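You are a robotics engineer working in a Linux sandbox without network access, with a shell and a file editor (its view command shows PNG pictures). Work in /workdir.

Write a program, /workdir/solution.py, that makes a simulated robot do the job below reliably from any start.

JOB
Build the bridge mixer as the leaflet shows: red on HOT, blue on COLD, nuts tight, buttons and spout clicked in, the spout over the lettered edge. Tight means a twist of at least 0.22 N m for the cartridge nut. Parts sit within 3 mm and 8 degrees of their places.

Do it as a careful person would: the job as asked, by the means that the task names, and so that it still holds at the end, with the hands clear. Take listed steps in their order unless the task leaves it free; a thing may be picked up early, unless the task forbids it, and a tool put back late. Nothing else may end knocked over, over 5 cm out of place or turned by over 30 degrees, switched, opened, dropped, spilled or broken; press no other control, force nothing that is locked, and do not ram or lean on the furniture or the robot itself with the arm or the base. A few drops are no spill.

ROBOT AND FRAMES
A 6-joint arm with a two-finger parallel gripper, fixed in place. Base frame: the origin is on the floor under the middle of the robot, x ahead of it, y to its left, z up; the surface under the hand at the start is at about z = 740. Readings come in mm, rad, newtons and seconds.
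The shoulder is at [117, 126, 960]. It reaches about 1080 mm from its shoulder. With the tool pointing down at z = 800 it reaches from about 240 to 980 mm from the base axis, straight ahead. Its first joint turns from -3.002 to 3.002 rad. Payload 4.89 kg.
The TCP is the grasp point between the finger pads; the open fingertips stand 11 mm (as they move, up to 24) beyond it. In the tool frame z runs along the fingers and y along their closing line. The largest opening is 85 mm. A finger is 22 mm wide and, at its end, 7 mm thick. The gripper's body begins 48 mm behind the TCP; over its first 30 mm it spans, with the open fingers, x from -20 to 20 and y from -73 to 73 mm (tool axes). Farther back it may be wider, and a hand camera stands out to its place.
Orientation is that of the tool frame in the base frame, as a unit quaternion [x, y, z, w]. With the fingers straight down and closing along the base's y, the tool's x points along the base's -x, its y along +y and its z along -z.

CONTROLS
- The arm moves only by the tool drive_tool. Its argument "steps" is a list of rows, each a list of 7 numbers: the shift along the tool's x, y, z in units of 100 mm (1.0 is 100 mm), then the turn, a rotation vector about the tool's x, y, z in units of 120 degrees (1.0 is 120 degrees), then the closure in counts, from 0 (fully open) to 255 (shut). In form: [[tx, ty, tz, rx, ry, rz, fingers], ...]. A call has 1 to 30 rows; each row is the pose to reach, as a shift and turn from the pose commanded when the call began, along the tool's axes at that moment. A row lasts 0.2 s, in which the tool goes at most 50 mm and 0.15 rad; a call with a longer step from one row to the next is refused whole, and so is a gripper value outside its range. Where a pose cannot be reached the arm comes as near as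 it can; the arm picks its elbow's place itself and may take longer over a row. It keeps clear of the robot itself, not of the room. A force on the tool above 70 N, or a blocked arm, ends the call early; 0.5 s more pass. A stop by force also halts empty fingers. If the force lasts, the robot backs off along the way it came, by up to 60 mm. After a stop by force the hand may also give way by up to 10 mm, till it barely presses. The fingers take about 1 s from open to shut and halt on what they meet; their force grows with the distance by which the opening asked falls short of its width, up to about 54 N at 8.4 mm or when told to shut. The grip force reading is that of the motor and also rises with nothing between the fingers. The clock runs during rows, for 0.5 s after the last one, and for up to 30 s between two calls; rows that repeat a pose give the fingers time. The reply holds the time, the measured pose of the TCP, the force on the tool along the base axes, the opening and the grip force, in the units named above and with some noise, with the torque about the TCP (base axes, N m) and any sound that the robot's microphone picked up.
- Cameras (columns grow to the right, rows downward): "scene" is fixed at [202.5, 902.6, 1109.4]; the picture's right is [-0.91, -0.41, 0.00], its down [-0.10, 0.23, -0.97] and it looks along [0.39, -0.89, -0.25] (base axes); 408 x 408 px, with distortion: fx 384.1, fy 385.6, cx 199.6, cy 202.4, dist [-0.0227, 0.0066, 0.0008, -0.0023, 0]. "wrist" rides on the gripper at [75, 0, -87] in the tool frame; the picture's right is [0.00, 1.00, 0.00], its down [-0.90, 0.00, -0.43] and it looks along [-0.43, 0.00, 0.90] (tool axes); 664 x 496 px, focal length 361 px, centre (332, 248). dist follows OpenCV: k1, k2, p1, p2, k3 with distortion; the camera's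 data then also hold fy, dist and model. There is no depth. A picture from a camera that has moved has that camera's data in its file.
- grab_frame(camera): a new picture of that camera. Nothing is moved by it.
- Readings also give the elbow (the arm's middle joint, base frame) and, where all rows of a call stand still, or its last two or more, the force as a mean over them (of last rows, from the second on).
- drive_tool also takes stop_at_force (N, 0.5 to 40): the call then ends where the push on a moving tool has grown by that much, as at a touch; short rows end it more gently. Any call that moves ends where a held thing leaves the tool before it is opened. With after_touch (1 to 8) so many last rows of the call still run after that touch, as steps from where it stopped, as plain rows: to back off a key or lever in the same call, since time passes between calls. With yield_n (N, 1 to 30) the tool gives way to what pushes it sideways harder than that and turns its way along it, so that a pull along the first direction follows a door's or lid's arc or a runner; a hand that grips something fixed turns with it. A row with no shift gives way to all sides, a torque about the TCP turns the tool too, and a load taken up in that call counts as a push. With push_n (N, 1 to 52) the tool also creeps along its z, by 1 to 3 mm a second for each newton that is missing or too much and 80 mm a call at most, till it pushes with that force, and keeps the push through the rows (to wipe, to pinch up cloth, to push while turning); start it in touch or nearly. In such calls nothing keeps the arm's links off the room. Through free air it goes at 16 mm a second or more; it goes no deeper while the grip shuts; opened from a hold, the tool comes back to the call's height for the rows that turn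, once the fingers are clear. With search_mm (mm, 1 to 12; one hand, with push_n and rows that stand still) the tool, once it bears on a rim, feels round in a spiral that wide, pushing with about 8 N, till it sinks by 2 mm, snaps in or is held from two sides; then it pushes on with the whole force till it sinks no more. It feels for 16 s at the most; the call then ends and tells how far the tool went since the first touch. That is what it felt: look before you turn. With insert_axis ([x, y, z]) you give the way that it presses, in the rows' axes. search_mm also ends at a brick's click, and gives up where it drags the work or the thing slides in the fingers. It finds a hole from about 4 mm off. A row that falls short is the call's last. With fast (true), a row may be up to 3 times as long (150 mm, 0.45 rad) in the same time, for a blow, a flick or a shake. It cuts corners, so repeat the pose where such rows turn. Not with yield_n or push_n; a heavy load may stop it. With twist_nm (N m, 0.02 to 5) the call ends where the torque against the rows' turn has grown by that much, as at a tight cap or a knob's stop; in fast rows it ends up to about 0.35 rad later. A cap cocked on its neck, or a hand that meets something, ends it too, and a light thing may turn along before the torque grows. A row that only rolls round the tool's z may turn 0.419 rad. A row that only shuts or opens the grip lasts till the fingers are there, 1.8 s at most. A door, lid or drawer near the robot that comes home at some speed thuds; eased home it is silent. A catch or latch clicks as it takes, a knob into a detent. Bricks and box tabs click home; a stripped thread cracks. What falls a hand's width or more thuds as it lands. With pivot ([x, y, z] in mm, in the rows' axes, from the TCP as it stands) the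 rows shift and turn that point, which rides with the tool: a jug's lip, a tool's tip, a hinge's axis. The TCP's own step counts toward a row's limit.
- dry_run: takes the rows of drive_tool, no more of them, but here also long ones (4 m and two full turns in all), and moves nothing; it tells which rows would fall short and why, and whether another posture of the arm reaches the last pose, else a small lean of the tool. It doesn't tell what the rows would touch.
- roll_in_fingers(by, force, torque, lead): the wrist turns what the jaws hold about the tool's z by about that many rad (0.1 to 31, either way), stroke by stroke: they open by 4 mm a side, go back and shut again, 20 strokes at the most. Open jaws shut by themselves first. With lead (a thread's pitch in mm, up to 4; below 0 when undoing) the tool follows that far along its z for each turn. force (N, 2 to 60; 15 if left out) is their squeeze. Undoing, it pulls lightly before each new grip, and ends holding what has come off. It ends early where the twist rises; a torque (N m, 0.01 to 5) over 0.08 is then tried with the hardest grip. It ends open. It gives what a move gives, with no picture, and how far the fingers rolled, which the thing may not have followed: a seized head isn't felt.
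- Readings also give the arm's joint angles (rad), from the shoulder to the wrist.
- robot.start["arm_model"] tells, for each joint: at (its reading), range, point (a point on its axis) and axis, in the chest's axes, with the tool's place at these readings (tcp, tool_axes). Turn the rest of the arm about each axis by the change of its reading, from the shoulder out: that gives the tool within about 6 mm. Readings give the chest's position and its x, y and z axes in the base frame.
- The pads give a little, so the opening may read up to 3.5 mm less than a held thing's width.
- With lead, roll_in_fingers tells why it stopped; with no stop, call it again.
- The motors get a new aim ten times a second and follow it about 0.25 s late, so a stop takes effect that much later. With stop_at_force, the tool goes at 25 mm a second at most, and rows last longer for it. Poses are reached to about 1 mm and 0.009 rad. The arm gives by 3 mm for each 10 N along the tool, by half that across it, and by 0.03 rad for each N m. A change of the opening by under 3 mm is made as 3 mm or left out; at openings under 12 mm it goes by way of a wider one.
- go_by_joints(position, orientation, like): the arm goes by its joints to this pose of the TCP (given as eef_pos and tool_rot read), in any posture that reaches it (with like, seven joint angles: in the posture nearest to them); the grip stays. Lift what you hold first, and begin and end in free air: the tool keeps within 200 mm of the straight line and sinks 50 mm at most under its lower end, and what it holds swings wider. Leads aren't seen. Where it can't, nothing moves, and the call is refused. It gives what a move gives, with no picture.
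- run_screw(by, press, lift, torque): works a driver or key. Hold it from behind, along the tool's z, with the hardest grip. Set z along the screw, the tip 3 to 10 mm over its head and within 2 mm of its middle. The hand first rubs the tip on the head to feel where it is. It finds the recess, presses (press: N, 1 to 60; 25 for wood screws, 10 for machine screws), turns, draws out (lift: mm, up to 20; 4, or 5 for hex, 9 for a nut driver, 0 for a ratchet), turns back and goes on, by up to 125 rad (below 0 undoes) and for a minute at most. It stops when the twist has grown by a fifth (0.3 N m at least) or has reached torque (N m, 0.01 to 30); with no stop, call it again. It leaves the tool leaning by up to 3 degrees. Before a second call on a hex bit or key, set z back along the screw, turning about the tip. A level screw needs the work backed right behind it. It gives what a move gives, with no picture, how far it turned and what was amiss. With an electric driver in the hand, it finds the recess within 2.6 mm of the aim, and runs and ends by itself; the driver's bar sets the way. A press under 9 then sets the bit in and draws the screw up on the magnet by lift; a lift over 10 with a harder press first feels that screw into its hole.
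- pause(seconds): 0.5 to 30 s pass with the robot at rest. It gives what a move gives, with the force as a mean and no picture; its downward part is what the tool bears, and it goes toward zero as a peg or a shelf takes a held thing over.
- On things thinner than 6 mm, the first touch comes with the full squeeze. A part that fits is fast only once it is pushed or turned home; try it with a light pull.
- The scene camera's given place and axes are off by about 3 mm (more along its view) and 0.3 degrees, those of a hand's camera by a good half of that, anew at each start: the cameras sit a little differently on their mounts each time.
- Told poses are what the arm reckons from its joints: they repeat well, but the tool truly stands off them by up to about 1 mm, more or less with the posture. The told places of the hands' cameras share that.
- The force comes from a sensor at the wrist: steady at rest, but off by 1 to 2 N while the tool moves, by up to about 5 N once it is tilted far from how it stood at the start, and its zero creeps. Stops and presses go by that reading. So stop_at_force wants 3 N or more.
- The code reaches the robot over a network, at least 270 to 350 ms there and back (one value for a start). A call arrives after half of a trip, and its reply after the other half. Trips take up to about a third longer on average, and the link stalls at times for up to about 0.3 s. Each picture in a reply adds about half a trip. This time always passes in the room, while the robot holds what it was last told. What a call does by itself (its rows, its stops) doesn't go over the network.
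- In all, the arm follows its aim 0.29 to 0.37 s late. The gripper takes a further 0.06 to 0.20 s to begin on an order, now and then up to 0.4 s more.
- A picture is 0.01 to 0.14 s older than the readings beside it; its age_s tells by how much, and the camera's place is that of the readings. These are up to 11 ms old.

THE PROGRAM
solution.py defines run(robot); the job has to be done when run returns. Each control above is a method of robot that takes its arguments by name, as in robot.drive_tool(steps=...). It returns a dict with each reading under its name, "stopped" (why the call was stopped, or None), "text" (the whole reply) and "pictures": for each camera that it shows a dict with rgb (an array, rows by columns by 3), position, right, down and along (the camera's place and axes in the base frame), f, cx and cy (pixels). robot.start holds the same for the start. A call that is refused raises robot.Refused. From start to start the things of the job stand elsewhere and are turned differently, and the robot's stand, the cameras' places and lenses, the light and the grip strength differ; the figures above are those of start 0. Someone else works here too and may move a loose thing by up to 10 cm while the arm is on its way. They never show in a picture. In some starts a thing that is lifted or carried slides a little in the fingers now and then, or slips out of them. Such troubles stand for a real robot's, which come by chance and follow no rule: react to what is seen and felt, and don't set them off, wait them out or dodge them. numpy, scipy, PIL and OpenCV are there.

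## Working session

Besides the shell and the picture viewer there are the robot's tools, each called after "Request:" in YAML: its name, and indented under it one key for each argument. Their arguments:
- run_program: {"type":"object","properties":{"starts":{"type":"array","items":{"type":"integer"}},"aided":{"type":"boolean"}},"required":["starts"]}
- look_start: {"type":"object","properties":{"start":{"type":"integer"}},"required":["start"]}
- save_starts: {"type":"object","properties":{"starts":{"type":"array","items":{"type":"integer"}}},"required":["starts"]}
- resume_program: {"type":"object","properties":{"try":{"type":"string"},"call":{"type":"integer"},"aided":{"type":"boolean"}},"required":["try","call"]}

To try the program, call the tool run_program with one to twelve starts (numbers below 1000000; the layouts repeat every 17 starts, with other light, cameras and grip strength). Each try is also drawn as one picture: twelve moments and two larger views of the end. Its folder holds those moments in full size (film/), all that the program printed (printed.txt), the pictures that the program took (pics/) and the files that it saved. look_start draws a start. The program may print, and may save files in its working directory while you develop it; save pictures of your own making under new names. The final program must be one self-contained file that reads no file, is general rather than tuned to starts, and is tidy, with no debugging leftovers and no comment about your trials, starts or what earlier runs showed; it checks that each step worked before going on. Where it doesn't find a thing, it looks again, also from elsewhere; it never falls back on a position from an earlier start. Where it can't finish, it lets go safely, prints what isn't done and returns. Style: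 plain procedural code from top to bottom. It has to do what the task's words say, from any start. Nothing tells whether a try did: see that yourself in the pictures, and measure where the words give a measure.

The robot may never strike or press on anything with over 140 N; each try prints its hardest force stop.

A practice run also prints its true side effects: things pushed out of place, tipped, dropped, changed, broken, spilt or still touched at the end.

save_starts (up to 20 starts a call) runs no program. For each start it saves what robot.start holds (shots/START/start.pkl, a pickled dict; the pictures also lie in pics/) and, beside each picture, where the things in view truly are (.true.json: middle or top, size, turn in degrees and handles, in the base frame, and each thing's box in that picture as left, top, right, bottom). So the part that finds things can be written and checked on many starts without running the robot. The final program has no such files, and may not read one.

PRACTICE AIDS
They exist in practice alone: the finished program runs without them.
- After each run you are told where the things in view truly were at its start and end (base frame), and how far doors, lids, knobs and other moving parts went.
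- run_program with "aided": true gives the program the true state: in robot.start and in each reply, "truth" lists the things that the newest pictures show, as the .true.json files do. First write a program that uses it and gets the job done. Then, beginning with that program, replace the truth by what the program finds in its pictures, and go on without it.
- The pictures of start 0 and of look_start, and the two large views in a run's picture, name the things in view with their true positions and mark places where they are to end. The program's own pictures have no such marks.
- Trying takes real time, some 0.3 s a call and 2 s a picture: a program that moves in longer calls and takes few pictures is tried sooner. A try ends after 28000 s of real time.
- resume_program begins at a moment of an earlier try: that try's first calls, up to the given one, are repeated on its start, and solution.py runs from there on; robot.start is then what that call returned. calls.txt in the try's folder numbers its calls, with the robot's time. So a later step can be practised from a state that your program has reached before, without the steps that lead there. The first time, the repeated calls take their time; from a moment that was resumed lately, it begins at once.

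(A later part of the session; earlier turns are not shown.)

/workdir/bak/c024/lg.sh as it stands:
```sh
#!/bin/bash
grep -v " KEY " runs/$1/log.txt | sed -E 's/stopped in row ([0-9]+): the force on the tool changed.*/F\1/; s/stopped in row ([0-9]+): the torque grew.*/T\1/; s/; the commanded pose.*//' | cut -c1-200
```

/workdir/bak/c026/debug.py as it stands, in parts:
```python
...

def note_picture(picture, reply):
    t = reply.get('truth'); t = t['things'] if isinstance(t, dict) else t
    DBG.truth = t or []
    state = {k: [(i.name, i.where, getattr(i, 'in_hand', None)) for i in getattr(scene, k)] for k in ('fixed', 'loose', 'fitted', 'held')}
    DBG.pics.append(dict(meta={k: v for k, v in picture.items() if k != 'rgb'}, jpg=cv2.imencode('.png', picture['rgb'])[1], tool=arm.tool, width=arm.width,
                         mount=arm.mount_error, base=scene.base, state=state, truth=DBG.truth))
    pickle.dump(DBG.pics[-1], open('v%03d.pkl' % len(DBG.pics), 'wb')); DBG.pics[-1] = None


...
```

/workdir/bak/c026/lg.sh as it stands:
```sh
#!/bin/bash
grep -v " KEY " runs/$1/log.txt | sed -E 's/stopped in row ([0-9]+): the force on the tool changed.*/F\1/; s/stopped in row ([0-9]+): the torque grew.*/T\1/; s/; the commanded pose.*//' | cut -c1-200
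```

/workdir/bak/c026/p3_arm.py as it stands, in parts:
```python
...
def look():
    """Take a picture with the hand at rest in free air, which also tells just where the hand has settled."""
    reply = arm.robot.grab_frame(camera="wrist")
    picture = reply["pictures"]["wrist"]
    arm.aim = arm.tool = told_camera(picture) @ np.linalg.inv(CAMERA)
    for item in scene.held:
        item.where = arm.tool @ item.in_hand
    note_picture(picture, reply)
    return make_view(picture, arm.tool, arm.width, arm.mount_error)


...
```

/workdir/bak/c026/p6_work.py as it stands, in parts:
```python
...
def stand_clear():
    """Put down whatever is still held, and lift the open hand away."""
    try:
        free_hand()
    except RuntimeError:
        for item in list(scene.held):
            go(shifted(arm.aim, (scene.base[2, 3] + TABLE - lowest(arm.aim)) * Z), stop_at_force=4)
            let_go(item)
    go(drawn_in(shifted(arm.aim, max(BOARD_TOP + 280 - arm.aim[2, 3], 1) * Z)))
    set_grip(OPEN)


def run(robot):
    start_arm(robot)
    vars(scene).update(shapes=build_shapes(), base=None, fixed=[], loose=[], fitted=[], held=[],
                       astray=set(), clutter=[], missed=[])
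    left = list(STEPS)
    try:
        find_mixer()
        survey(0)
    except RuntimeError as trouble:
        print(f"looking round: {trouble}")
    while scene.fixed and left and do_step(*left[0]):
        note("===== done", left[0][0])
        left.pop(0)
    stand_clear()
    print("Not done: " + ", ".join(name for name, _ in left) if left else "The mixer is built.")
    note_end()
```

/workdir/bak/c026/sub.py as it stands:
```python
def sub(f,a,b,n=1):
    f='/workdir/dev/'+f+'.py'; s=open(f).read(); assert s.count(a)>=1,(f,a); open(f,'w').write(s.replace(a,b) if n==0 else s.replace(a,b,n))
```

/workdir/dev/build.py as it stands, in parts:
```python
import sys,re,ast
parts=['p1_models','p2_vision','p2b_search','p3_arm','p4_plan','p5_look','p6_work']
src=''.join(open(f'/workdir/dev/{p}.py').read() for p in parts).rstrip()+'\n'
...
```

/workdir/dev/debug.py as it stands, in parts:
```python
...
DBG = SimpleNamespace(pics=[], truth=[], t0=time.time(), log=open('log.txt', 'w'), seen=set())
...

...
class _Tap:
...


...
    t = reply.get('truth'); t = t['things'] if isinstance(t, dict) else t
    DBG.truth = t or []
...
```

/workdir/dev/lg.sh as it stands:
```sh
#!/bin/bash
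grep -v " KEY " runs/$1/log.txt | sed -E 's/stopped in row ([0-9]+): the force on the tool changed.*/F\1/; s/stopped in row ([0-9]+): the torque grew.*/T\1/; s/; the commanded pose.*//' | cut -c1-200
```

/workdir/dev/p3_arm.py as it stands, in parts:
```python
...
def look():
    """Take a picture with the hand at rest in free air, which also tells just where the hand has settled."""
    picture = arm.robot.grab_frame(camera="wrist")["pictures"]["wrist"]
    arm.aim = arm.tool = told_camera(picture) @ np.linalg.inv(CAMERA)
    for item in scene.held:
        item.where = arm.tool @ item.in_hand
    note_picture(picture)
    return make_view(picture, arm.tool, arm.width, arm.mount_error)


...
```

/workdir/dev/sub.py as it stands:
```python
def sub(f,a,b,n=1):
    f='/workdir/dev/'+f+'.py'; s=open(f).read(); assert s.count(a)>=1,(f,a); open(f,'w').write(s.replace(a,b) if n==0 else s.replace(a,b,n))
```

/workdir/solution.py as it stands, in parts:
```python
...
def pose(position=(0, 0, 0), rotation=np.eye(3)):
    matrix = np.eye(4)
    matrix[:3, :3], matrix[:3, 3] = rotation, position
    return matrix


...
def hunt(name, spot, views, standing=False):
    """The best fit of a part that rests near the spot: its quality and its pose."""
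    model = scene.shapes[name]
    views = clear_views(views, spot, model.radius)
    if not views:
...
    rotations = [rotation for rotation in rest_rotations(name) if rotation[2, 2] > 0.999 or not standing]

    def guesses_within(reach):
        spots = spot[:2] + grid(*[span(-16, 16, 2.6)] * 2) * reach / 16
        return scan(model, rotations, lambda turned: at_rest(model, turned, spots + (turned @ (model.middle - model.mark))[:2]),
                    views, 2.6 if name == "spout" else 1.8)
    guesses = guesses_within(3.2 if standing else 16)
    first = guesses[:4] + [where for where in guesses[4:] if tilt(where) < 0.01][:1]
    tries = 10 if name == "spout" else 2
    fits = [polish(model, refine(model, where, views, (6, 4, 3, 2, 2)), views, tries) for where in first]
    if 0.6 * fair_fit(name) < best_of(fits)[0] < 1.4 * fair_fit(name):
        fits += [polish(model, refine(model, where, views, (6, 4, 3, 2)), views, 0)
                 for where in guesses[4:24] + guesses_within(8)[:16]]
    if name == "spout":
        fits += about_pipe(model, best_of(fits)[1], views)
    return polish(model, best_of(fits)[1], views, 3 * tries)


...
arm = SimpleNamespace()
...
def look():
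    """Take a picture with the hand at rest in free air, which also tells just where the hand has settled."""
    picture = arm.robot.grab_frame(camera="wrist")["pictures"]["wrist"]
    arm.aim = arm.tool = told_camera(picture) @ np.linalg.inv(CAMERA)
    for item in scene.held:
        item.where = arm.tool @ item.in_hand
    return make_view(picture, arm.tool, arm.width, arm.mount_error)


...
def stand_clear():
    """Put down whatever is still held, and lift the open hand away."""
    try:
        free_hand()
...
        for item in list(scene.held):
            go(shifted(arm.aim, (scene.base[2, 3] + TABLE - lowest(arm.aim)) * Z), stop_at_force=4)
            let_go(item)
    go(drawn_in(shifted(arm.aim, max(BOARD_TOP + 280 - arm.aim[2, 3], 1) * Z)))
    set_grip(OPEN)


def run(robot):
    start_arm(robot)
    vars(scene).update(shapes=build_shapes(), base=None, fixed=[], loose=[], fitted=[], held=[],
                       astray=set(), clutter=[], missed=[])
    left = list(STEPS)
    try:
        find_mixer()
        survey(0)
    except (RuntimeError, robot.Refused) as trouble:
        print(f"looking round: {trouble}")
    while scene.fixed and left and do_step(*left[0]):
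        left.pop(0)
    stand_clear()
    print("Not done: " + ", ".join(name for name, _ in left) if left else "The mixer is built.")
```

Request:
run_program:
  starts: [67,68,69,70,71,72,73,74,75,76,77,78]
  aided: true

```text
start 67: the program ran to its end; ended at 881 s after 405 calls; force stops 0; side effects: none; picture: runs/026_start67/film.png
truly, at the start (base frame, mm): red cartridge middle [656.0, -90.0, 787.0], turned 144.0 degrees; tap shroud middle [687.0, 368.0, 769.0], turned 6.0 degrees; cross handle middle [770.0, 390.0, 753.0], turned 96.0 degrees; blue cartridge middle [856.0, 223.0, 787.0], turned 12.0 degrees; tap shroud middle [873.0, -106.0, 769.0], turned -17.0 degrees; cross handle middle [843.0, -321.0, 752.0], turned 23.0 degrees; flow limiter middle [961.0, -295.0, 760.0], turned 12.0 degrees; spout ring middle [880.0, 404.0, 748.0], turned 130.0 degrees; lift rod middle [935.0, -165.0, 793.0], turned -90.0 degrees; cartridge nut middle [630.0, 167.0, 748.0], turned 116.0 degrees; red button middle [857.0, 109.0, 758.0], turned 28.0 degrees; cartridge nut middle [676.0, -302.0, 760.0], turned -45.0 degrees; blue button middle [936.0, 67.0, 758.0], turned -152.0 degrees; swan-neck spout middle [961.0, 318.0, 762.0], turned 72.0 degrees
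truly, at the end (base frame, mm): tap shroud middle [760.0, -44.0, 827.0], turned -10.0 degrees; cross handle middle [760.0, 113.0, 855.0], turned 89.0 degrees; tap shroud middle [760.0, 113.0, 827.0], turned 14.0 degrees; cross handle middle [760.0, -43.0, 855.0], turned 0.0 degrees; spout ring middle [760.0, 34.0, 818.0], turned -22.0 degrees; lift rod middle [794.0, 35.0, 815.0], turned -90.0 degrees; red button middle [760.0, 113.0, 871.0], turned 59.0 degrees; blue button middle [760.0, -43.0, 871.0], turned -157.0 degrees; swan-neck spout middle [724.0, 35.0, 870.0], turned -91.0 degrees; mixer base middle [760.0, 35.0, 789.0], turned -90.0 degrees; mixer board middle [810.0, 35.0, 758.0], turned -90.0 degrees; mixer leaflet middle [1085.0, 35.0, 873.0], turned -90.0 degrees
The mixer is built.

start 68: the program ran to its end; ended at 872 s after 405 calls; force stops 0; side effects: none; picture: runs/026_start68/film.png
truly, at the start (base frame, mm): red cartridge middle [442.0, -368.0, 753.0], turned -77.0 degrees; tap shroud middle [569.0, 367.0, 757.0], turned 4.0 degrees; cross handle middle [627.0, 250.0, 761.0], turned 105.0 degrees; blue cartridge middle [696.0, 7.0, 787.0], turned -145.0 degrees; tap shroud middle [738.0, -139.0, 769.0], turned 14.0 degrees; cross handle middle [631.0, -322.0, 761.0], turned 50.0 degrees; flow limiter middle [807.0, -318.0, 760.0], turned 23.0 degrees; spout ring middle [783.0, 235.0, 760.0], turned -14.0 degrees; lift rod middle [785.0, -215.0, 793.0], turned -90.0 degrees; cartridge nut middle [474.0, 194.0, 748.0], turned 165.0 degrees; red button middle [735.0, -45.0, 758.0], turned 96.0 degrees; cartridge nut middle [462.0, -165.0, 748.0], turned -135.0 degrees; blue button middle [788.0, 186.0, 758.0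], turned 124.0 degrees; swan-neck spout middle [786.0, 366.0, 757.0], turned 63.0 degrees; mixer base middle [610.0, -15.0, 789.0], turned -90.0 degrees; mixer board middle [660.0, -15.0, 758.0], turned -90.0 degrees
truly, at the end (base frame, mm): tap shroud middle [610.0, -93.0, 827.0], turned -76.0 degrees; cross handle middle [610.0, 63.0, 855.0], turned 90.0 degrees; tap shroud middle [610.0, 63.0, 827.0], turned 6.0 degrees; cross handle middle [610.0, -93.0, 855.0], turned 90.0 degrees; spout ring middle [610.0, -15.0, 818.0], turned -153.0 degrees; lift rod middle [644.0, -15.0, 815.0], turned 165.0 degrees; red button middle [610.0, 63.0, 871.0], turned 89.0 degrees; blue button middle [610.0, -93.0, 871.0], turned 54.0 degrees; swan-neck spout middle [573.0, -14.0, 870.0], turned -91.0 degrees; mixer base middle [610.0, -15.0, 789.0], turned -90.0 degrees; mixer board middle [660.0, -15.0, 758.0], turned -90.0 degrees; mixer leaflet middle [939.0, -41.0, 873.0], turned -88.0 degrees
red cartridge: stopped in row 5: the held thing left the tool; the commanded pose is now the measured one
The mixer is built.

start 69: the program ran to its end; ended at 770 s after 362 calls; force stops 0; side effects: none; picture: runs/026_start69/film.png
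truly, at the start (base frame, mm): red cartridge middle [618.0, -317.0, 775.0], turned 173.0 degrees; tap shroud middle [636.0, 415.0, 757.0], turned -126.0 degrees; cross handle middle [740.0, 384.0, 757.0], turned -164.0 degrees; blue cartridge middle [749.0, 159.0, 787.0], turned 155.0 degrees; tap shroud middle [849.0, -14.0, 769.0], turned -111.0 degrees; cross handle middle [799.0, -320.0, 752.0], turned 35.0 degrees; flow limiter middle [660.0, -219.0, 760.0], turned 110.0 degrees; spout ring middle [852.0, 394.0, 748.0], turned -168.0 degrees; lift rod middle [835.0, -165.0, 793.0], turned -90.0 degrees; cartridge nut middle [537.0, 267.0, 755.0], turned -24.0 degrees; red button middle [784.0, -39.0, 758.0], turned -92.0 degrees; cartridge nut middle [539.0, -210.0, 755.0], turned 107.0 degrees; blue button middle [723.0, 223.0, 758.0], turned -34.0 degrees; swan-neck spout middle [838.0, 286.0, 819.0], turned 0.0 degrees; mixer base middle [660.0, 35.0, 789.0], turned -90.0 degrees; mixer board middle [710.0, 35.0, 758.0], turned -90.0 degrees
truly, at the end (base frame, mm): tap shroud middle [660.0, -43.0, 827.0], turned 157.0 degrees; cross handle middle [660.0, 113.0, 855.0], turned -180.0 degrees; tap shroud middle [660.0, 113.0, 827.0], turned -112.0 degrees; cross handle middle [660.0, -43.0, 855.0], turned 0.0 degrees; spout ring middle [660.0, 35.0, 818.0], turned -165.0 degrees; lift rod middle [694.0, 35.0, 815.0], turned -90.0 degrees; red button middle [660.0, 113.0, 871.0], turned -88.0 degrees; blue button middle [660.0, -43.0, 871.0], turned -78.0 degrees; swan-neck spout middle [623.0, 36.0, 870.0], turned -91.0 degrees; mixer base middle [660.0, 35.0, 789.0], turned -90.0 degrees; mixer board middle [710.0, 35.0, 758.0], turned -90.0 degrees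; mixer leaflet middle [993.0, 34.0, 873.0], turned -88.0 degrees
The mixer is built.

start 70: the program ran to its end; ended at 904 s after 418 calls; force stops 0; side effects: none; picture: runs/026_start70/film.png
truly, at the start (base frame, mm): red cartridge middle [556.0, -80.0, 787.0], turned 149.0 degrees; tap shroud middle [571.0, 498.0, 763.0], turned -21.0 degrees; cross handle middle [705.0, 508.0, 749.0], turned -125.0 degrees; blue cartridge middle [744.0, 120.0, 787.0], turned 103.0 degrees; tap shroud middle [830.0, 72.0, 769.0], turned -13.0 degrees; cross handle middle [831.0, -124.0, 761.0], turned 154.0 degrees; spout ring middle [762.0, 384.0, 760.0], turned -107.0 degrees; lift rod middle [835.0, -65.0, 793.0], turned -90.0 degrees; cartridge nut middle [559.0, 359.0, 760.0], turned 95.0 degrees; red button middle [801.0, -21.0, 758.0], turned 40.0 degrees; cartridge nut middle [526.0, 11.0, 748.0], turned -63.0 degrees; blue button middle [826.0, 306.0, 758.0], turned 71.0 degrees; swan-neck spout middle [829.0, 517.0, 757.0], turned 67.0 degrees; mixer base middle [660.0, 135.0, 789.0], turned -90.0 degrees; mixer board middle [710.0, 135.0, 758.0], turned -90.0 degrees
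truly, at the end (base frame, mm): tap shroud middle [661.0, 58.0, 827.0], turned -17.0 degrees; cross handle middle [660.0, 214.0, 855.0], turned 90.0 degrees; tap shroud middle [660.0, 214.0, 827.0], turned -16.0 degrees; cross handle middle [661.0, 57.0, 855.0], turned 90.0 degrees; spout ring middle [661.0, 136.0, 818.0], turned -75.0 degrees; lift rod middle [694.0, 135.0, 815.0], turned -90.0 degrees; red button middle [660.0, 213.0, 871.0], turned 58.0 degrees; blue button middle [660.0, 57.0, 871.0], turned 43.0 degrees; swan-neck spout middle [624.0, 136.0, 870.0], turned -91.0 degrees; mixer base middle [660.0, 135.0, 789.0], turned -90.0 degrees; mixer board middle [710.0, 135.0, 758.0], turned -90.0 degrees; mixer leaflet middle [985.0, 126.0, 873.0], turned -90.0 degrees
nut: stopped in row 4: the held thing left the tool; the commanded pose is now the measured one
handle: stopped in row 12: the held thing left the tool; the commanded pose is now the measured one
The mixer is built.

start 71: the program ran to its end; ended at 758 s after 369 calls; force stops 0; side effects: none; picture: runs/026_start71/film.png
truly, at the start (base frame, mm): red cartridge middle [633.0, -262.0, 775.0], turned 55.0 degrees; tap shroud middle [715.0, 472.0, 757.0], turned -93.0 degrees; cross handle middle [780.0, 331.0, 761.0], turned -69.0 degrees; blue cartridge middle [953.0, 69.0, 787.0], turned -118.0 degrees; tap shroud middle [932.0, -66.0, 769.0], turned -86.0 degrees; cross handle middle [965.0, -192.0, 761.0], turned -128.0 degrees; flow limiter middle [888.0, -231.0, 760.0], turned 31.0 degrees; spout ring middle [889.0, 344.0, 760.0], turned -65.0 degrees; lift rod middle [935.0, -115.0, 793.0], turned -90.0 degrees; cartridge nut middle [664.0,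 313.0, 760.0], turned -178.0 degrees; red button middle [849.0, 214.0, 758.0], turned -170.0 degrees; cartridge nut middle [721.0, -150.0, 760.0], turned -73.0 degrees; blue button middle [885.0, 52.0, 758.0], turned -152.0 degrees; swan-neck spout middle [803.0, 441.0, 761.0], turned 96.0 degrees; mixer base middle [760.0, 85.0, 789.0], turned -90.0 degrees; mixer board middle [810.0, 85.0, 758.0], turned -90.0 degrees
truly, at the end (base frame, mm): tap shroud middle [761.0, 7.0, 827.0], turned -130.0 degrees; cross handle middle [760.0, 163.0, 855.0], turned -90.0 degrees; tap shroud middle [761.0, 163.0, 827.0], turned -39.0 degrees; cross handle middle [761.0, 7.0, 855.0], turned 180.0 degrees; spout ring middle [760.0, 85.0, 818.0], turned -105.0 degrees; lift rod middle [794.0, 85.0, 815.0], turned -90.0 degrees; red button middle [760.0, 163.0, 871.0], turned -172.0 degrees; blue button middle [760.0, 7.0, 871.0], turned -166.0 degrees; swan-neck spout middle [724.0, 85.0, 870.0], turned -90.0 degrees; mixer base middle [760.0, 85.0, 789.0], turned -90.0 degrees; mixer board middle [810.0, 85.0, 758.0], turned -90.0 degrees; mixer leaflet middle [1095.0, 82.0, 873.0], turned -90.0 degrees
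The mixer is built.

start 72: the program ran to its end; ended at 786 s after 374 calls; force stops 0; side effects: none; picture: runs/026_start72/film.png
truly, at the start (base frame, mm): red cartridge middle [627.0, -178.0, 787.0], turned -100.0 degrees; tap shroud middle [581.0, 252.0, 769.0], turned -80.0 degrees; cross handle middle [684.0, 357.0, 749.0], turned 3.0 degrees; blue cartridge middle [781.0, -19.0, 787.0], turned 129.0 degrees; tap shroud middle [758.0, -221.0, 769.0], turned -167.0 degrees; cross handle middle [800.0, -369.0, 752.0], turned 36.0 degrees; flow limiter middle [708.0, -281.0, 760.0], turned -166.0 degrees; spout ring middle [747.0, 334.0, 756.0], turned 73.0 degrees; lift rod middle [835.0, -215.0, 793.0], turned -90.0 degrees; cartridge nut middle [537.0, 150.0, 755.0], turned 89.0 degrees; red button middle [838.0, 105.0, 758.0], turned 0.0 degrees; cartridge nut middle [512.0, -221.0, 748.0], turned -67.0 degrees; blue button middle [751.0, 148.0, 758.0], turned -105.0 degrees; swan-neck spout middle [829.0, 348.0, 760.0], turned 100.0 degrees
truly, at the end (base frame, mm): tap shroud middle [660.0, 64.0, 827.0], turned -81.0 degrees; cross handle middle [660.0, 63.0, 855.0], turned 0.0 degrees; tap shroud middle [660.0, -93.0, 827.0], turned -162.0 degrees; cross handle middle [660.0, -93.0, 855.0], turned -1.0 degrees; spout ring middle [661.0, -15.0, 818.0], turned 100.0 degrees; lift rod middle [694.0, -15.0, 815.0], turned -90.0 degrees; red button middle [660.0, 63.0, 871.0], turned 1.0 degrees; blue button middle [660.0, -93.0, 871.0], turned -137.0 degrees; swan-neck spout middle [623.0, -15.0, 870.0], turned -90.0 degrees; mixer base middle [660.0, -15.0, 789.0], turned -90.0 degrees; mixer board middle [710.0,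 -15.0, 758.0], turned -90.0 degrees; mixer leaflet middle [995.0, -7.0, 873.0], turned -91.0 degrees
spout: it has been moved
The mixer is built.

start 73: the program ran to its end; ended at 838 s after 385 calls; force stops 0; side effects: none; picture: runs/026_start73/film.png
truly, at the start (base frame, mm): red cartridge middle [595.0, -242.0, 753.0], turned -88.0 degrees; tap shroud middle [672.0, 350.0, 769.0], turned -166.0 degrees; cross handle middle [775.0, 448.0, 749.0], turned 135.0 degrees; blue cartridge middle [942.0, 242.0, 787.0], turned -40.0 degrees; cross handle middle [896.0, -265.0, 757.0], turned -111.0 degrees; flow limiter middle [846.0, -183.0, 760.0], turned -18.0 degrees; spout ring middle [856.0, 391.0, 760.0], turned 87.0 degrees; lift rod middle [935.0, -115.0, 793.0], turned -90.0 degrees; cartridge nut middle [597.0, 202.0, 748.0], turned -106.0 degrees; red button middle [904.0, 124.0, 758.0], turned 136.0 degrees; cartridge nut middle [734.0, -268.0, 755.0], turned -149.0 degrees; blue button middle [932.0, 199.0, 758.0], turned 6.0 degrees; swan-neck spout middle [938.0, 336.0, 819.0], turned 0.0 degrees
truly, at the end (base frame, mm): tap shroud middle [760.0, 163.0, 827.0], turned -161.0 degrees; cross handle middle [760.0, 163.0, 855.0], turned 90.0 degrees; tap shroud middle [759.0, 7.0, 827.0], turned 22.0 degrees; cross handle middle [760.0, 7.0, 855.0], turned -180.0 degrees; spout ring middle [760.0, 85.0, 818.0], turned 14.0 degrees; lift rod middle [794.0, 85.0, 815.0], turned -90.0 degrees; red button middle [760.0, 163.0, 871.0], turned 128.0 degrees; blue button middle [760.0, 7.0, 871.0], turned -1.0 degrees; swan-neck spout middle [723.0, 85.0, 870.0], turned -90.0 degrees; mixer base middle [760.0, 85.0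, 789.0], turned -90.0 degrees; mixer board middle [810.0, 85.0, 758.0], turned -90.0 degrees; mixer leaflet middle [1090.0, 87.0, 873.0], turned -92.0 degrees
The mixer is built.

start 74: the program ran to its end; ended at 850 s after 398 calls; force stops 0; side effects: none; picture: runs/026_start74/film.png
truly, at the start (base frame, mm): red cartridge middle [619.0, -270.0, 787.0], turned 23.0 degrees; tap shroud middle [544.0, 387.0, 763.0], turned -16.0 degrees; cross handle middle [685.0, 347.0, 761.0], turned 24.0 degrees; blue cartridge middle [748.0, 54.0, 787.0], turned 159.0 degrees; tap shroud middle [773.0, -153.0, 769.0], turned -16.0 degrees; cross handle middle [698.0, -281.0, 761.0], turned 174.0 degrees; flow limiter middle [814.0, -237.0, 760.0], turned -18.0 degrees; spout ring middle [780.0, 263.0, 760.0], turned 171.0 degrees; lift rod middle [835.0, -165.0, 793.0], turned -90.0 degrees; cartridge nut middle [530.0, 253.0, 757.0], turned -95.0 degrees; red button middle [798.0, 1.0, 758.0], turned 77.0 degrees; cartridge nut middle [590.0, -220.0, 760.0], turned -81.0 degrees; blue button middle [822.0, 175.0, 758.0], turned -16.0 degrees; swan-neck spout middle [865.0, 356.0, 758.0], turned 25.0 degrees; mixer base middle [660.0, 35.0, 789.0], turned -90.0 degrees; mixer board middle [710.0, 35.0, 758.0], turned -90.0 degrees
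truly, at the end (base frame, mm): tap shroud middle [659.0, -43.0, 827.0], turned 31.0 degrees; cross handle middle [660.0, 113.0, 855.0], turned 0.0 degrees; tap shroud middle [660.0, 112.0, 827.0], turned 17.0 degrees; cross handle middle [660.0, -43.0, 855.0], turned 180.0 degrees; spout ring middle [660.0, 35.0, 818.0], turned 113.0 degrees; lift rod middle [694.0, 35.0, 815.0], turned -91.0 degrees; red button middle [660.0, 113.0, 871.0], turned 72.0 degrees; blue button middle [660.0, -43.0, 871.0], turned -58.0 degrees; swan-neck spout middle [623.0, 35.0, 870.0], turned -90.0 degrees; mixer base middle [660.0, 35.0, 789.0], turned -90.0 degrees; mixer board middle [710.0, 35.0, 758.0], turned -90.0 degrees; mixer leaflet middle [991.0, 0.0, 873.0], turned -88.0 degrees
The mixer is built.

start 75: the program ran to its end; ended at 888 s after 401 calls; force stops 0; side effects: none; picture: runs/026_start75/film.png
truly, at the start (base frame, mm): red cartridge middle [603.0, -209.0, 775.0], turned 143.0 degrees; tap shroud middle [720.0, 440.0, 764.0], turned 159.0 degrees; cross handle middle [794.0, 351.0, 761.0], turned 161.0 degrees; blue cartridge middle [863.0, 131.0, 787.0], turned -48.0 degrees; tap shroud middle [940.0, -9.0, 769.0], turned -31.0 degrees; cross handle middle [803.0, -224.0, 761.0], turned -106.0 degrees; flow limiter middle [814.0, -148.0, 760.0], turned -171.0 degrees; spout ring middle [911.0, 332.0, 760.0], turned 1.0 degrees; lift rod middle [935.0, -115.0, 793.0], turned -90.0 degrees; cartridge nut middle [668.0, 245.0, 760.0], turned -136.0 degrees; red button middle [940.0, 83.0, 758.0], turned 83.0 degrees; cartridge nut middle [675.0, -263.0, 757.0], turned -115.0 degrees; blue button middle [930.0, 158.0,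 758.0], turned -132.0 degrees; swan-neck spout middle [880.0, 447.0, 758.0], turned 91.0 degrees; mixer base middle [760.0, 85.0, 789.0], turned -90.0 degrees
truly, at the end (base frame, mm): tap shroud middle [760.0, 7.0, 827.0], turned -124.0 degrees; cross handle middle [761.0, 163.0, 855.0], turned 90.0 degrees; tap shroud middle [760.0, 163.0, 827.0], turned -32.0 degrees; cross handle middle [760.0, 8.0, 855.0], turned -180.0 degrees; spout ring middle [760.0, 86.0, 818.0], turned 42.0 degrees; lift rod middle [794.0, 85.0, 815.0], turned -89.0 degrees; red button middle [760.0, 163.0, 871.0], turned 89.0 degrees; blue button middle [760.0, 8.0, 871.0], turned -132.0 degrees; swan-neck spout middle [724.0, 85.0, 870.0], turned -90.0 degrees; mixer base middle [760.0, 85.0, 789.0], turned -90.0 degrees; mixer board middle [810.0, 85.0, 758.0], turned -90.0 degrees; mixer leaflet middle [1091.0, 95.0, 873.0], turned -90.0 degrees
spout: it slid too far in the fingers
The mixer is built.

start 76: the program ran to its end; ended at 803 s after 375 calls; force stops 0; side effects: none; picture: runs/026_start76/film.png
truly, at the start (base frame, mm): red cartridge middle [626.0, -83.0, 787.0], turned -84.0 degrees; tap shroud middle [589.0, 409.0, 764.0], turned -83.0 degrees; cross handle middle [723.0, 397.0, 761.0], turned -160.0 degrees; blue cartridge middle [879.0, 199.0, 787.0], turned 60.0 degrees; tap shroud middle [815.0, 70.0, 769.0], turned 97.0 degrees; cross handle middle [780.0, -208.0, 761.0], turned 176.0 degrees; flow limiter middle [908.0, -198.0, 760.0], turned -174.0 degrees; spout ring middle [835.0, 387.0, 760.0], turned -99.0 degrees; lift rod middle [885.0, -115.0, 793.0], turned -90.0 degrees; cartridge nut middle [563.0, 244.0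, 748.0], turned 131.0 degrees; red button middle [804.0, 175.0, 758.0], turned 118.0 degrees; cartridge nut middle [589.0, -149.0, 755.0], turned -120.0 degrees; blue button middle [844.0, 17.0, 758.0], turned 137.0 degrees; swan-neck spout middle [903.0, 440.0, 758.0], turned -132.0 degrees; mixer base middle [710.0, 85.0, 789.0], turned -90.0 degrees; mixer board middle [760.0, 85.0, 758.0], turned -90.0 degrees
truly, at the end (base frame, mm): tap shroud middle [710.0, 7.0, 827.0], turned -90.0 degrees; cross handle middle [710.0, 164.0, 855.0], turned 180.0 degrees; tap shroud middle [710.0, 163.0, 827.0], turned 92.0 degrees; cross handle middle [710.0, 7.0, 855.0], turned 90.0 degrees; spout ring middle [710.0, 85.0, 818.0], turned -172.0 degrees; lift rod middle [745.0, 85.0, 815.0], turned -75.0 degrees; red button middle [710.0, 163.0, 871.0], turned 73.0 degrees; blue button middle [710.0, 7.0, 871.0], turned 142.0 degrees; swan-neck spout middle [674.0, 85.0, 870.0], turned -90.0 degrees; mixer base middle [710.0, 85.0, 789.0], turned -90.0 degrees; mixer board middle [760.0, 85.0, 758.0], turned -90.0 degrees; mixer leaflet middle [1045.0, 106.0, 873.0], turned -90.0 degrees
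The mixer is built.

start 77: the program ran to its end; ended at 814 s after 383 calls; force stops 0; side effects: none; picture: runs/026_start77/film.png
truly, at the start (base frame, mm): red cartridge middle [670.0, -296.0, 787.0], turned 151.0 degrees; tap shroud middle [693.0, 364.0, 769.0], turned 84.0 degrees; cross handle middle [771.0, 365.0, 761.0], turned -74.0 degrees; blue cartridge middle [885.0, -16.0, 787.0], turned -127.0 degrees; tap shroud middle [932.0, 126.0, 769.0], turned 62.0 degrees; cross handle middle [785.0, -255.0, 761.0], turned -60.0 degrees; flow limiter middle [908.0, -241.0, 760.0], turned -176.0 degrees; spout ring middle [848.0, 406.0, 748.0], turned 111.0 degrees; lift rod middle [935.0, -165.0, 793.0], turned -90.0 degrees; cartridge nut middle [617.0, 184.0, 748.0], turned -101.0 degrees; red button middle [920.0, 39.0, 758.0], turned 100.0 degrees; cartridge nut middle [636.0, -156.0, 755.0], turned 168.0 degrees; blue button middle [826.0, 247.0, 758.0], turned 35.0 degrees; swan-neck spout middle [1014.0, 311.0, 759.0], turned 134.0 degrees
truly, at the end (base frame, mm): tap shroud middle [760.0, -42.0, 827.0], turned 69.0 degrees; cross handle middle [760.0, 113.0, 855.0], turned -90.0 degrees; tap shroud middle [760.0, 113.0, 827.0], turned 61.0 degrees; cross handle middle [761.0, -43.0, 855.0], turned -90.0 degrees; spout ring middle [760.0, 35.0, 818.0], turned -44.0 degrees; lift rod middle [794.0, 35.0, 815.0], turned -90.0 degrees; red button middle [760.0, 113.0, 871.0], turned 100.0 degrees; blue button middle [760.0, -43.0, 871.0], turned -9.0 degrees; swan-neck spout middle [724.0, 36.0, 870.0], turned -91.0 degrees; mixer base middle [760.0, 35.0, 789.0], turned -90.0 degrees; mixer board middle [810.0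, 35.0, 758.0], turned -90.0 degrees; mixer leaflet middle [1085.0, 35.0, 873.0], turned -90.0 degrees
The mixer is built.

start 78: the program ran to its end; ended at 787 s after 381 calls; force stops 0; side effects: none; picture: runs/026_start78/film.png
truly, at the start (base frame, mm): red cartridge middle [644.0, -101.0, 787.0], turned 9.0 degrees; tap shroud middle [574.0, 362.0, 769.0], turned -57.0 degrees; cross handle middle [724.0, 345.0, 761.0], turned -109.0 degrees; blue cartridge middle [772.0, 206.0, 787.0], turned -140.0 degrees; tap shroud middle [769.0, -33.0, 769.0], turned 177.0 degrees; cross handle middle [813.0, -198.0, 761.0], turned 178.0 degrees; flow limiter middle [888.0, -160.0, 748.0], turned -91.0 degrees; spout ring middle [787.0, 433.0, 756.0], turned -28.0 degrees; lift rod middle [835.0, -115.0, 793.0], turned -90.0 degrees; cartridge nut middle [504.0, 309.0, 748.0], turned -33.0 degrees; red button middle [801.0, 30.0, 758.0], turned -156.0 degrees; cartridge nut middle [596.0, -263.0, 756.0], turned 122.0 degrees; blue button middle [801.0, 308.0, 758.0], turned -5.0 degrees; swan-neck spout middle [671.0, 456.0, 760.0], turned 90.0 degrees; mixer base middle [660.0, 85.0, 789.0], turned -90.0 degrees; mixer board middle [710.0, 85.0, 758.0], turned -90.0 degrees
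truly, at the end (base frame, mm): tap shroud middle [660.0, 163.0, 827.0], turned -76.0 degrees; cross handle middle [660.0, 163.0, 855.0], turned -180.0 degrees; tap shroud middle [660.0, 6.0, 827.0], turned 177.0 degrees; cross handle middle [660.0, 7.0, 855.0], turned 90.0 degrees; spout ring middle [659.0, 85.0, 818.0], turned -37.0 degrees; lift rod middle [694.0, 85.0, 815.0], turned -89.0 degrees; red button middle [660.0, 163.0, 871.0], turned -161.0 degrees; blue button middle [660.0, 7.0, 871.0], turned -60.0 degrees; swan-neck spout middle [623.0, 86.0, 870.0], turned -91.0 degrees; mixer base middle [660.0, 85.0, 789.0], turned -90.0 degrees; mixer board middle [710.0, 85.0, 758.0], turned -90.0 degrees; mixer leaflet middle [985.0, 85.0, 873.0], turned -90.0 degrees
The mixer is built.
```

```bash
cd /workdir && export OMP_NUM_THREADS=1 OPENBLAS_NUM_THREADS=1 && cp -r dev bak/c026 && cat dev/build.py; echo; grep -h "stroke.*torque grew" runs/026*/log.txt | awk '$4==0' | cut -c1-170 | head -4; echo; for f in runs/026*/log.txt; do grep -B8 "done nut" $f | grep stroke | awk '{k=$2; v[k]=$6} END{for(k in v) printf "%s ", v[k]}'; done; echo; grep -c "heard" runs/026*/log.txt | cut -d: -f2 | tr '\n' ' '; echo; grep -h "TEXT" runs/026*/log.txt | cut -d' ' -f4- | sed -E 's/[0-9.-]+/N/g; s/^ *p?N* *TEXT//' | cut -c1-110 | sort | uniq -c | sort -rn | head; cat > /tmp/e.py <<'E'
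exec(open('/workdir/dev/sub.py').read())
sub('p2b_search','''    if not views:
        return 0, None
    rotations''','''    if not views:
        return 0, pose(spot)
    rotations''')
sub('p2b_search','''    if not views:
        return 0, None
    seat''','''    if not views:
        return 0, holder.where
    seat''')
sub('p3_arm','''    reply = arm.robot.grab_frame(camera="wrist")
    picture = reply["pictures"]["wrist"]
''','''    picture = arm.robot.grab_frame(camera="wrist")["pictures"]["wrist"]
''')
sub('p3_arm','note_picture(picture, reply)','note_picture(picture)')
sub('debug','''def note_picture(picture, reply):
''','''_start_arm = start_arm
class _Tap:
    def __init__(self, robot): self.robot = robot
    def __getattr__(self, name): return getattr(self.robot, name)
    def grab_frame(self, **k):
        DBG.frame = self.robot.grab_frame(**k); return DBG.frame
def start_arm(robot): _start_arm(_Tap(robot))


def note_picture(picture):
    reply = DBG.frame
''')
sub('p6_work','''    except RuntimeError:
        for item''','''    except (RuntimeError, arm.robot.Refused):
        for item''')
sub('p6_work','''    except RuntimeError as trouble:
        print(f"looking''','''    except (RuntimeError, robot.Refused) as trouble:
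        print(f"looking''')
E
python3 /tmp/e.py; python3 dev/build.py final; cat > dev/lint.py <<'E'
import ast,re,builtins
s=open('/workdir/solution.py').read(); t=ast.parse(s)
loads={n.id for n in ast.walk(t) if isinstance(n,ast.Name) and isinstance(n.ctx,ast.Load)}
defs={n.id for n in ast.walk(t) if isinstance(n,ast.Name) and isinstance(n.ctx,ast.Store)}|{n.name for n in ast.walk(t) if isinstance(n,(ast.FunctionDef,ast.ExceptHandler)) and n.name}|{a.arg for a in ast.walk(t) if isinstance(a,ast.arg)}|{a.asname or a.name for a in ast.walk(t) if isinstance(a,ast.alias)}
print('unused',defs-loads,'undefined',loads-defs-set(dir(builtins)))
for f in t.body:
    if isinstance(f,ast.FunctionDef):
        l={n.id for n in ast.walk(f) if isinstance(n,ast.Name) and isinstance(n.ctx,ast.Load)}
        d={n.id for n in ast.walk(f) if isinstance(n,ast.Name) and isinstance(n.ctx,ast.Store)}|{a.arg for a in ast.walk(f) if isinstance(a,ast.arg)}
        if d-l-{'_'}: print(f.name,d-l-{'_'})
for i,l in enumerate(s.split('\n')):
    if len(l)>120: print(i+1,l)
E
python3 dev/lint.py
```

```text
import sys,re,ast
parts=['p1_models','p2_vision','p2b_search','p3_arm','p4_plan','p5_look','p6_work']
src=''.join(open(f'/workdir/dev/{p}.py').read() for p in parts).rstrip()+'\n'
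if 'final' in sys.argv:
    drop=set()
    for n in ast.walk(ast.parse(src)):
        if isinstance(n,ast.Expr) and isinstance(n.value,ast.Call) and getattr(n.value.func,'id','').startswith('note'): drop|=set(range(n.lineno,n.end_lineno+1))
    src=''.join(l for i,l in enumerate(src.splitlines(True),1) if i not in drop)
else:
    src+=open('/workdir/dev/debug.py').read()
    for a in sys.argv[1:]: src+='\n'+open(a).read()
compile(src,'s','exec'); open('/workdir/solution.py','w').write(src); print(len(src.splitlines()),'lines')

 278 p40 stroke 0 1.34 -0.31 (0.2 -0.7 -1.8) 63.00 stopped in row 24: the torque grew by the amount asked; the commanded pose is now the measured one
 372 p45 stroke 0 1.41 -0.29 (0.4 -0.6 -1.6) 62.90 stopped in row 25: the torque grew by the amount asked; the commanded pose is now the measured one
 354 p52 stroke 0 1.29 -0.35 (0.1 -0.1 -1.1) 55.70 stopped in row 23: the torque grew by the amount asked; the commanded pose is now the measured one
 446 p57 stroke 0 1.43 -0.35 (0.5 0.1 -1.9) 54.20 stopped in row 26: the torque grew by the amount asked; the commanded pose is now the measured one

-0.29 -0.31 -0.35 -0.35 -0.17 -0.28 -0.21 -0.30 -0.32 -0.31 -0.17 -0.37 -0.32 -0.30 -0.30 -0.34 -0.33 -0.34 -0.26 -0.10 -0.38 -0.32 -0.27 -0.33 
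3 3 3 4 3 3 3 3 3 3 3 3 
     36  ['heard: snap']
      1  ['the tool went since the first touch: [N, N, N]']
      1  ['heard: thud']
1914 lines
unused {'run', '_'} undefined set()
clear_views {'depth'}
suspects {'depth'}
109             hoops += [[0, 0, z, *Z, r, *normal] for r, z in start + np.outer(span(0, 1, EDGE_STEP / length), end - start)]
165     return SimpleNamespace(edges=edges, hoops=hoops, skin=skin, hull=hull, mark=mark, solid=solid, low=low, cell=cell, cover=skin[:, :3],
183         bell["hoops"] += [[0, 0, height, *Z, radius, np.cos(slope), np.sin(slope)] for slope in span(below, above, 0.025)]
381         if item.name != "leaflet" and not itself and np.linalg.norm(offset - nearest) < item.model.radius + model.radius:
395         out = toward * cosine[:, None] + side * np.cross(axes, toward) * np.sqrt(1 - np.minimum(cosine ** 2, 1))[:, None]
471         points, slopes, offsets, weights = map(np.concatenate, zip(*(edge_equations(model, where, v, reach) for v in views)))
529     """The ways in which a part may stand, lean on an edge or lie. One that has gone astray may be caught at any slant."""
616         return scan(model, rotations, lambda turned: at_rest(model, turned, spots + (turned @ (model.middle - model.mark))[:2]),
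650     """The part of a view that neither the hand nor these things take up. The bare top of the mixer's plate counts as free."""
678         layers = [blurred(np.linalg.norm(field, axis=2), view, aim, 9) - np.linalg.norm(blurred(field, view, aim, 9), axis=2)]
742                     fits.append((fit + level / 2 - doubt(apply(where, scene.shapes[name].middle)) / 2, fit, name, where))
828         rows = [[*map(float, s[:3, 3] / 100), *map(float, rotvec(s[:3, :3]) / np.radians(120)), arm.grip] for s in steps]
934     least = min(least, obstacles.query(links, distance_upper_bound=90)[0].min() - 64, links[:, 2].min() - scene.base[2, 3] - 70)
935     return min(least, wall_gap(links) - 64, wall_gap(hand_corners(tool, boxes)), distance_to(obstacles.data, tool, boxes))
944     points = [hand_corners(tool, solid_hand(arm.width))] + [apply(tool @ item.in_hand, item.model.hull) for item in scene.held]
987     return (hold(2 * radius, tips, height - dome), hold(2 * radius, tips, height, frame=pose(height * Z, turn(X, np.pi))),
988             *(hold(height, (3,), 2 * radius, TWO_WAYS + np.pi / 2, pose(rotation=turn(Z, way)) @ faces) for way in SQUARE))
1008     return SimpleNamespace(holds=holds, top=top, seat=seat, release=release or seat, turns=turns, pitch=pitch, push=push,
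1027                  *(hold(8, (7,), 16, TWO_WAYS, pose(rotation=heading) @ pose(13.8 * Y), pitch=8) for heading in HEADINGS),
1031                   *(hold(19.5, (-11,), 11, frame=on_bend(a) @ pose(-0.9 * X)) for a in np.radians([40, 75, 110, 135, 160])),
1041     for number, stretch in enumerate(outline_holds(item) if plan == "shift" else kind.holds[:1] if direct else kind.holds):
1046             if abs(pitch) > np.radians(kind.pitch if direct else stretch.pitch) or abs(up @ (-np.sin(way), np.cos(way), 0)) > 0.65:
1091         if cost + 0.5 > limit or not all(within_reach(near, 8) for near in (tool, shifted(tool, 80 * Z), backed(tool, BACK_OFF))):
1150     plans = [*product((1.8, 0.3), ("fit",) if item.name in TALL else ("fit", "stand")), *product((1.8, 0.3), ("lay", "shift"))]
1157             taking = goals and grasp.cost + goals[0][0] + 1.5 < least and pick_cost(item, grasp, skin, obstacles, margin)
1197     """Pictures for those of the (target, distance, pixel, yaw) shots that can be taken. A hand that is hemmed in backs out first."""
1228     """What the fingers tell of the camera's mount: they must show as mirror images about the TCP. In calibrate's form."""
1247             rows = np.c_[slopes, np.cross(points - scene.base[:3, 3], slopes), -slopes @ axes, np.cross(eye - points, slopes) @ axes]
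1260     fits = [refine(stand_.model, stand_.where @ pose(shift), views, reaches, (9, 9, 0.01, *LEVEL, 0.1)) for shift in shifts]
1273     for yaw, lean, distance, aside in ((2.1, 0, 250, 0), (1, 25, 270, 0), (0, 0, 300, 0), (0, -15, 240, 0), (-1, 25, 270, 0),
1281     scene.fixed = [thing("base", scene.base)] + [thing("holder", scene.base @ where, model) for model, where in holders()]
1305     """Look over the whole table for the parts that are not accounted for; later rounds look wider and from elsewhere."""
1306     xs, ys = ((-150, 40, 220), np.arange(-420, 441, 215)) if round_ == 0 else ((-250, -95, 60, 220), np.arange(-560, 561, 224))
1324     """The better of a fit and of its like that rests squarely on the floor or in its holder: its quality and its pose."""
1332     if rest @ up < 0.975 or hull[:, 2].min() > floor_height(where[:3, 3]) + 5 or (item.name == "spout" and not on_level_floor):
1338         rough = scan(model, rotations, lambda turned: at_rest(model, turned, place[:2] + grid(*[span(-5, 5, 0.6)] * 2)), views, 2)[0]
1340         rested = max((shifted(rough, a * along + b * np.cross(Z, along)) for a, b in grid(range(-8, 9), (-0.6, 0, 0.6))),
1355     fits = [refine(item.model, item.where @ pose(rotation=turn(Z, spin)), views, (2, 2), (0.05, 0.05, 0.05, *LEVEL, 0.1), item.where[:3, :3])
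1392     if "button" in item.name and abs(where[2, 2]) > 0.95 and shows_hole(apply(where, model.middle), views) == (where[2, 2] > 0):
1494     """Lift the held part off its place. One that leans in its holder is set upright first, lest it wedge and take the board along."""
1522         guesses += [nudged(item.where, np.r_[0, 0, 0, axis * angle], arm.tool[:3, 3]) for axis in axes.T for angle in (-0.15, 0.15)]
1523         slid += [refine(model, where, [view], (24, 18, 12, 9, 7, 5, 4, 3, 2), (3, 1, 3, 0.1, 0.1, 0.1), axes) for where in guesses]
1579     """How far the base seems shifted in these views, as the arm is never just where it reckons; None if it does not show."""
1581     fits = [refine(model, scene.base, views, reaches, (1, 1, 0.01, *LEVEL, 1e-3)) for reaches in ((4, 3, 2, 2), (9, 7, 5, 3, 2))]
1605     """Search round this aim for the opening. A rod would pivot in the fingers if it were dragged, so it is tapped about."""
1612     for across, along in ((2.8, 0), (-2.8, 0), (0, 2.5), (0, -2.5), (5, 0), (-5, 0), (3, 2.5), (-3, -2.5), (3, -2.5), (-3, 2.5)):
1706     bore, rim, metal = greenness(6, PARTS["limiter"].seat + 17, 70), greenness(10.5, NECK, 90), greenness(16, SHOULDER, 50)
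1713     guesses = [pose(apply(socket, height * Z), rotation) for height in (*np.arange(kind.seat, kind.top + 3, 2), kind.seat - 2)]
1715         plays = grid((0,), (0,), span(-0.2, 0.2, 0.015)) if item.name == "spout" else grid(*[span(-0.05, 0.05, 0.014)] * 2, (0,))
1742     """Swing the spout over the lettered edge while it is still loose in its socket, with the fingers astride its bend."""
1754             go(*(nudged(arm.aim, np.r_[0, 0, 0, -angle * Z], socket[:3, 3]) for angle in np.linspace(0, askew, 5)[1:]), stop_at_force=8)
1812 STEPS = (("red cartridge", HOT), ("blue cartridge", COLD), ("nut", HOT), ("nut", COLD), ("shroud", HOT), ("shroud", COLD),
1847             go(shifted(arm.aim, np.clip(scene.base[2, 3] + STEM_TOP + 15 - lowest(arm.aim), 1, 80) * Z), stop_at_force=30)
```

```bash
cd /workdir && for d in runs/026*; do bash dev/lg.sh $(basename $d) | grep stroke | awk -v r=$(basename $d) '{k=$2; v[k]=v[k] " | " $5 " " $6 (($4==0 && $5<5)? " z" $9 " f" $10 " " $11 : "")} END{for(k in v) print substr(r,10), v[k]}'; done; grep -n "twist_nm" runs/026_start67/calls.txt | sed -n 4p | cut -c1-600
```

```text
67  | 5.90 0.04 | 5.90 0.04 | 5.90 0.04 | 1.41 -0.29 z-1.6) f62.90 T25
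67  | 5.90 0.03 | 5.90 0.04 | 5.90 0.04 | 1.34 -0.31 z-1.8) f63.00 T24
68  | 5.90 0.05 | 5.90 0.07 | 5.90 0.04 | 1.29 -0.35 z-1.1) f55.70 T23
68  | 5.90 0.08 | 5.90 0.06 | 5.90 0.08 | 1.43 -0.35 z-1.9) f54.20 T26
69  | 5.90 0.05 | 5.90 0.03 | 5.90 0.04 | 1.19 -0.17 z-1.9) f55.10 T21
69  | 5.91 0.05 | 5.90 0.04 | 5.89 0.03 | 1.26 -0.28 z-1.2) f55.00 T22
70  | 5.91 0.06 | 5.90 0.08 | 5.90 0.04 | 1.42 -0.21 z-1.6) f54.40 T25
70  | 5.90 0.04 | 5.90 0.06 | 5.91 0.07 | 1.26 -0.30 z-1.7) f54.90 T23
71  | 5.90 0.05 | 5.90 0.04 | 5.89 0.03 | 1.25 -0.32 z-2.2) f46.10 T22
71  | 5.90 0.04 | 5.91 0.03 | 5.89 0.03 | 1.31 -0.31 z-2.1) f46.00 T23
72  | 5.90 0.02 | 5.90 0.02 | 5.90 0.02 | 1.27 -0.17 z-1.9) f45.70 T23
72  | 5.90 0.03 | 5.90 0.02 | 5.90 0.03 | 1.22 -0.37 z0.1) f45.90 T22
73  | 5.91 0.03 | 5.90 0.04 | 5.91 0.05 | 1.48 -0.32 z-0.9) f49.00 T27
73  | 5.90 0.04 | 5.90 0.04 | 5.90 0.04 | 1.33 -0.30 z-1.5) f49.00 T23
74  | 5.90 0.03 | 5.90 0.05 | 5.91 0.04 | 1.58 -0.30 z-1.6) f59.70 T28
74  | 5.90 0.01 | 5.90 0.03 | 5.90 0.03 | 1.58 -0.34 z-0.0) f59.50 T28
75  | 5.90 0.02 | 5.90 0.04 | 5.90 0.03 | 1.50 -0.33 z-1.7) f52.00 T27
75  | 5.90 0.03 | 5.90 0.03 | 5.90 0.03 | 1.25 -0.34 z-2.0) f51.80 T22
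76  | 5.90 0.06 | 5.90 -0.01 | 5.90 0.05 | 1.36 -0.26 z-1.2) f55.50 T24
76  | 5.90 0.06 | 5.90 0.05 | 5.90 0.04 | 1.31 -0.10 z-1.6) f55.20 T23
77  | 5.90 0.05 | 5.90 0.04 | 5.90 0.06 | 1.23 -0.38 z-1.0) f55.00 T22
77  | 5.90 0.04 | 5.90 0.05 | 5.90 0.05 | 1.38 -0.32 z-1.8) f55.10 T25
78  | 5.91 0.02 | 5.90 0.03 | 5.90 0.03 | 1.58 -0.27 z-1.7) f61.40 T28
78  | 5.91 0.03 | 5.89 0.03 | 5.91 0.01 | 1.48 -0.33 z-2.1) f61.70 T26
```

```bash
cd /workdir && bash dev/lg.sh 026_start76 | grep "stroke 0 1"; bash dev/lg.sh 026_start72 | grep "stroke 0 1"; grep -n "torque grew\|twist" runs/026_start76/calls.txt | cut -c1-200 | head; sed -n 1,2p runs/026_start76/calls.txt | cut -c1-200
```

```text
 272 p39 stroke 0 1.31 -0.10 (-0.2 0.4 -1.6) 55.20 T23
 364 p44 stroke 0 1.36 -0.26 (0.1 -0.0 -1.2) 55.50 T24
 265 p39 stroke 0 1.22 -0.37 (0.1 0.3 0.1) 45.90 T22
 356 p44 stroke 0 1.27 -0.17 (0.9 0.4 -1.9) 45.70 T23
1 2.9 s drive_tool
2 3.3 s grab_frame
```

```bash
cd /workdir && awk '$2>262 && $2<277' runs/026_start76/calls.txt; echo; awk '$2>346 && $2<360' runs/026_start72/calls.txt; cat > solution.py <<'E'
import numpy as np
def run(robot):
    r = robot.start
    print('start', r['torque'], r['joint angles'][-1], r['grip_width'])
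    def row(a, grip): return [0, 0, 0, 0, 0, a / np.radians(120), grip]
    r = robot.drive_tool(steps=[row(0, 124)])
    r = robot.pause(seconds=1); zero = r['torque'][2]; print('zero', zero)
    def yaw():
        t = robot.grab_frame(camera='wrist')['truth']; t = t['things'] if isinstance(t, dict) else t
        return [x['yaw'] for x in t if x['name'] == 'cartridge nut' and x['centre'][2] > 800]
    print('yaw', yaw())
    robot.drive_tool(steps=[row(0, 255)])
    for k in range(30):
        r = robot.drive_tool(steps=[row(0.004, 255)] * 2)
        print(k, 'torque %.2f' % (zero - r['torque'][2]), r['joint angles'][-1], yaw())
        if zero - r['torque'][2] > 0.45: break
    robot.drive_tool(steps=[row(0, 124)])
E
```

```text
117 263.9 s drive_tool
118 265.1 s drive_tool
119 266.9 s drive_tool
120 272.6 s drive_tool
121 274.2 s drive_tool
122 275.9 s drive_tool
123 276.2 s grab_frame

156 348.1 s drive_tool
157 349.3 s drive_tool
158 351.0 s drive_tool
159 356.4 s drive_tool
160 357.9 s drive_tool
161 359.6 s drive_tool
162 359.9 s grab_frame
```

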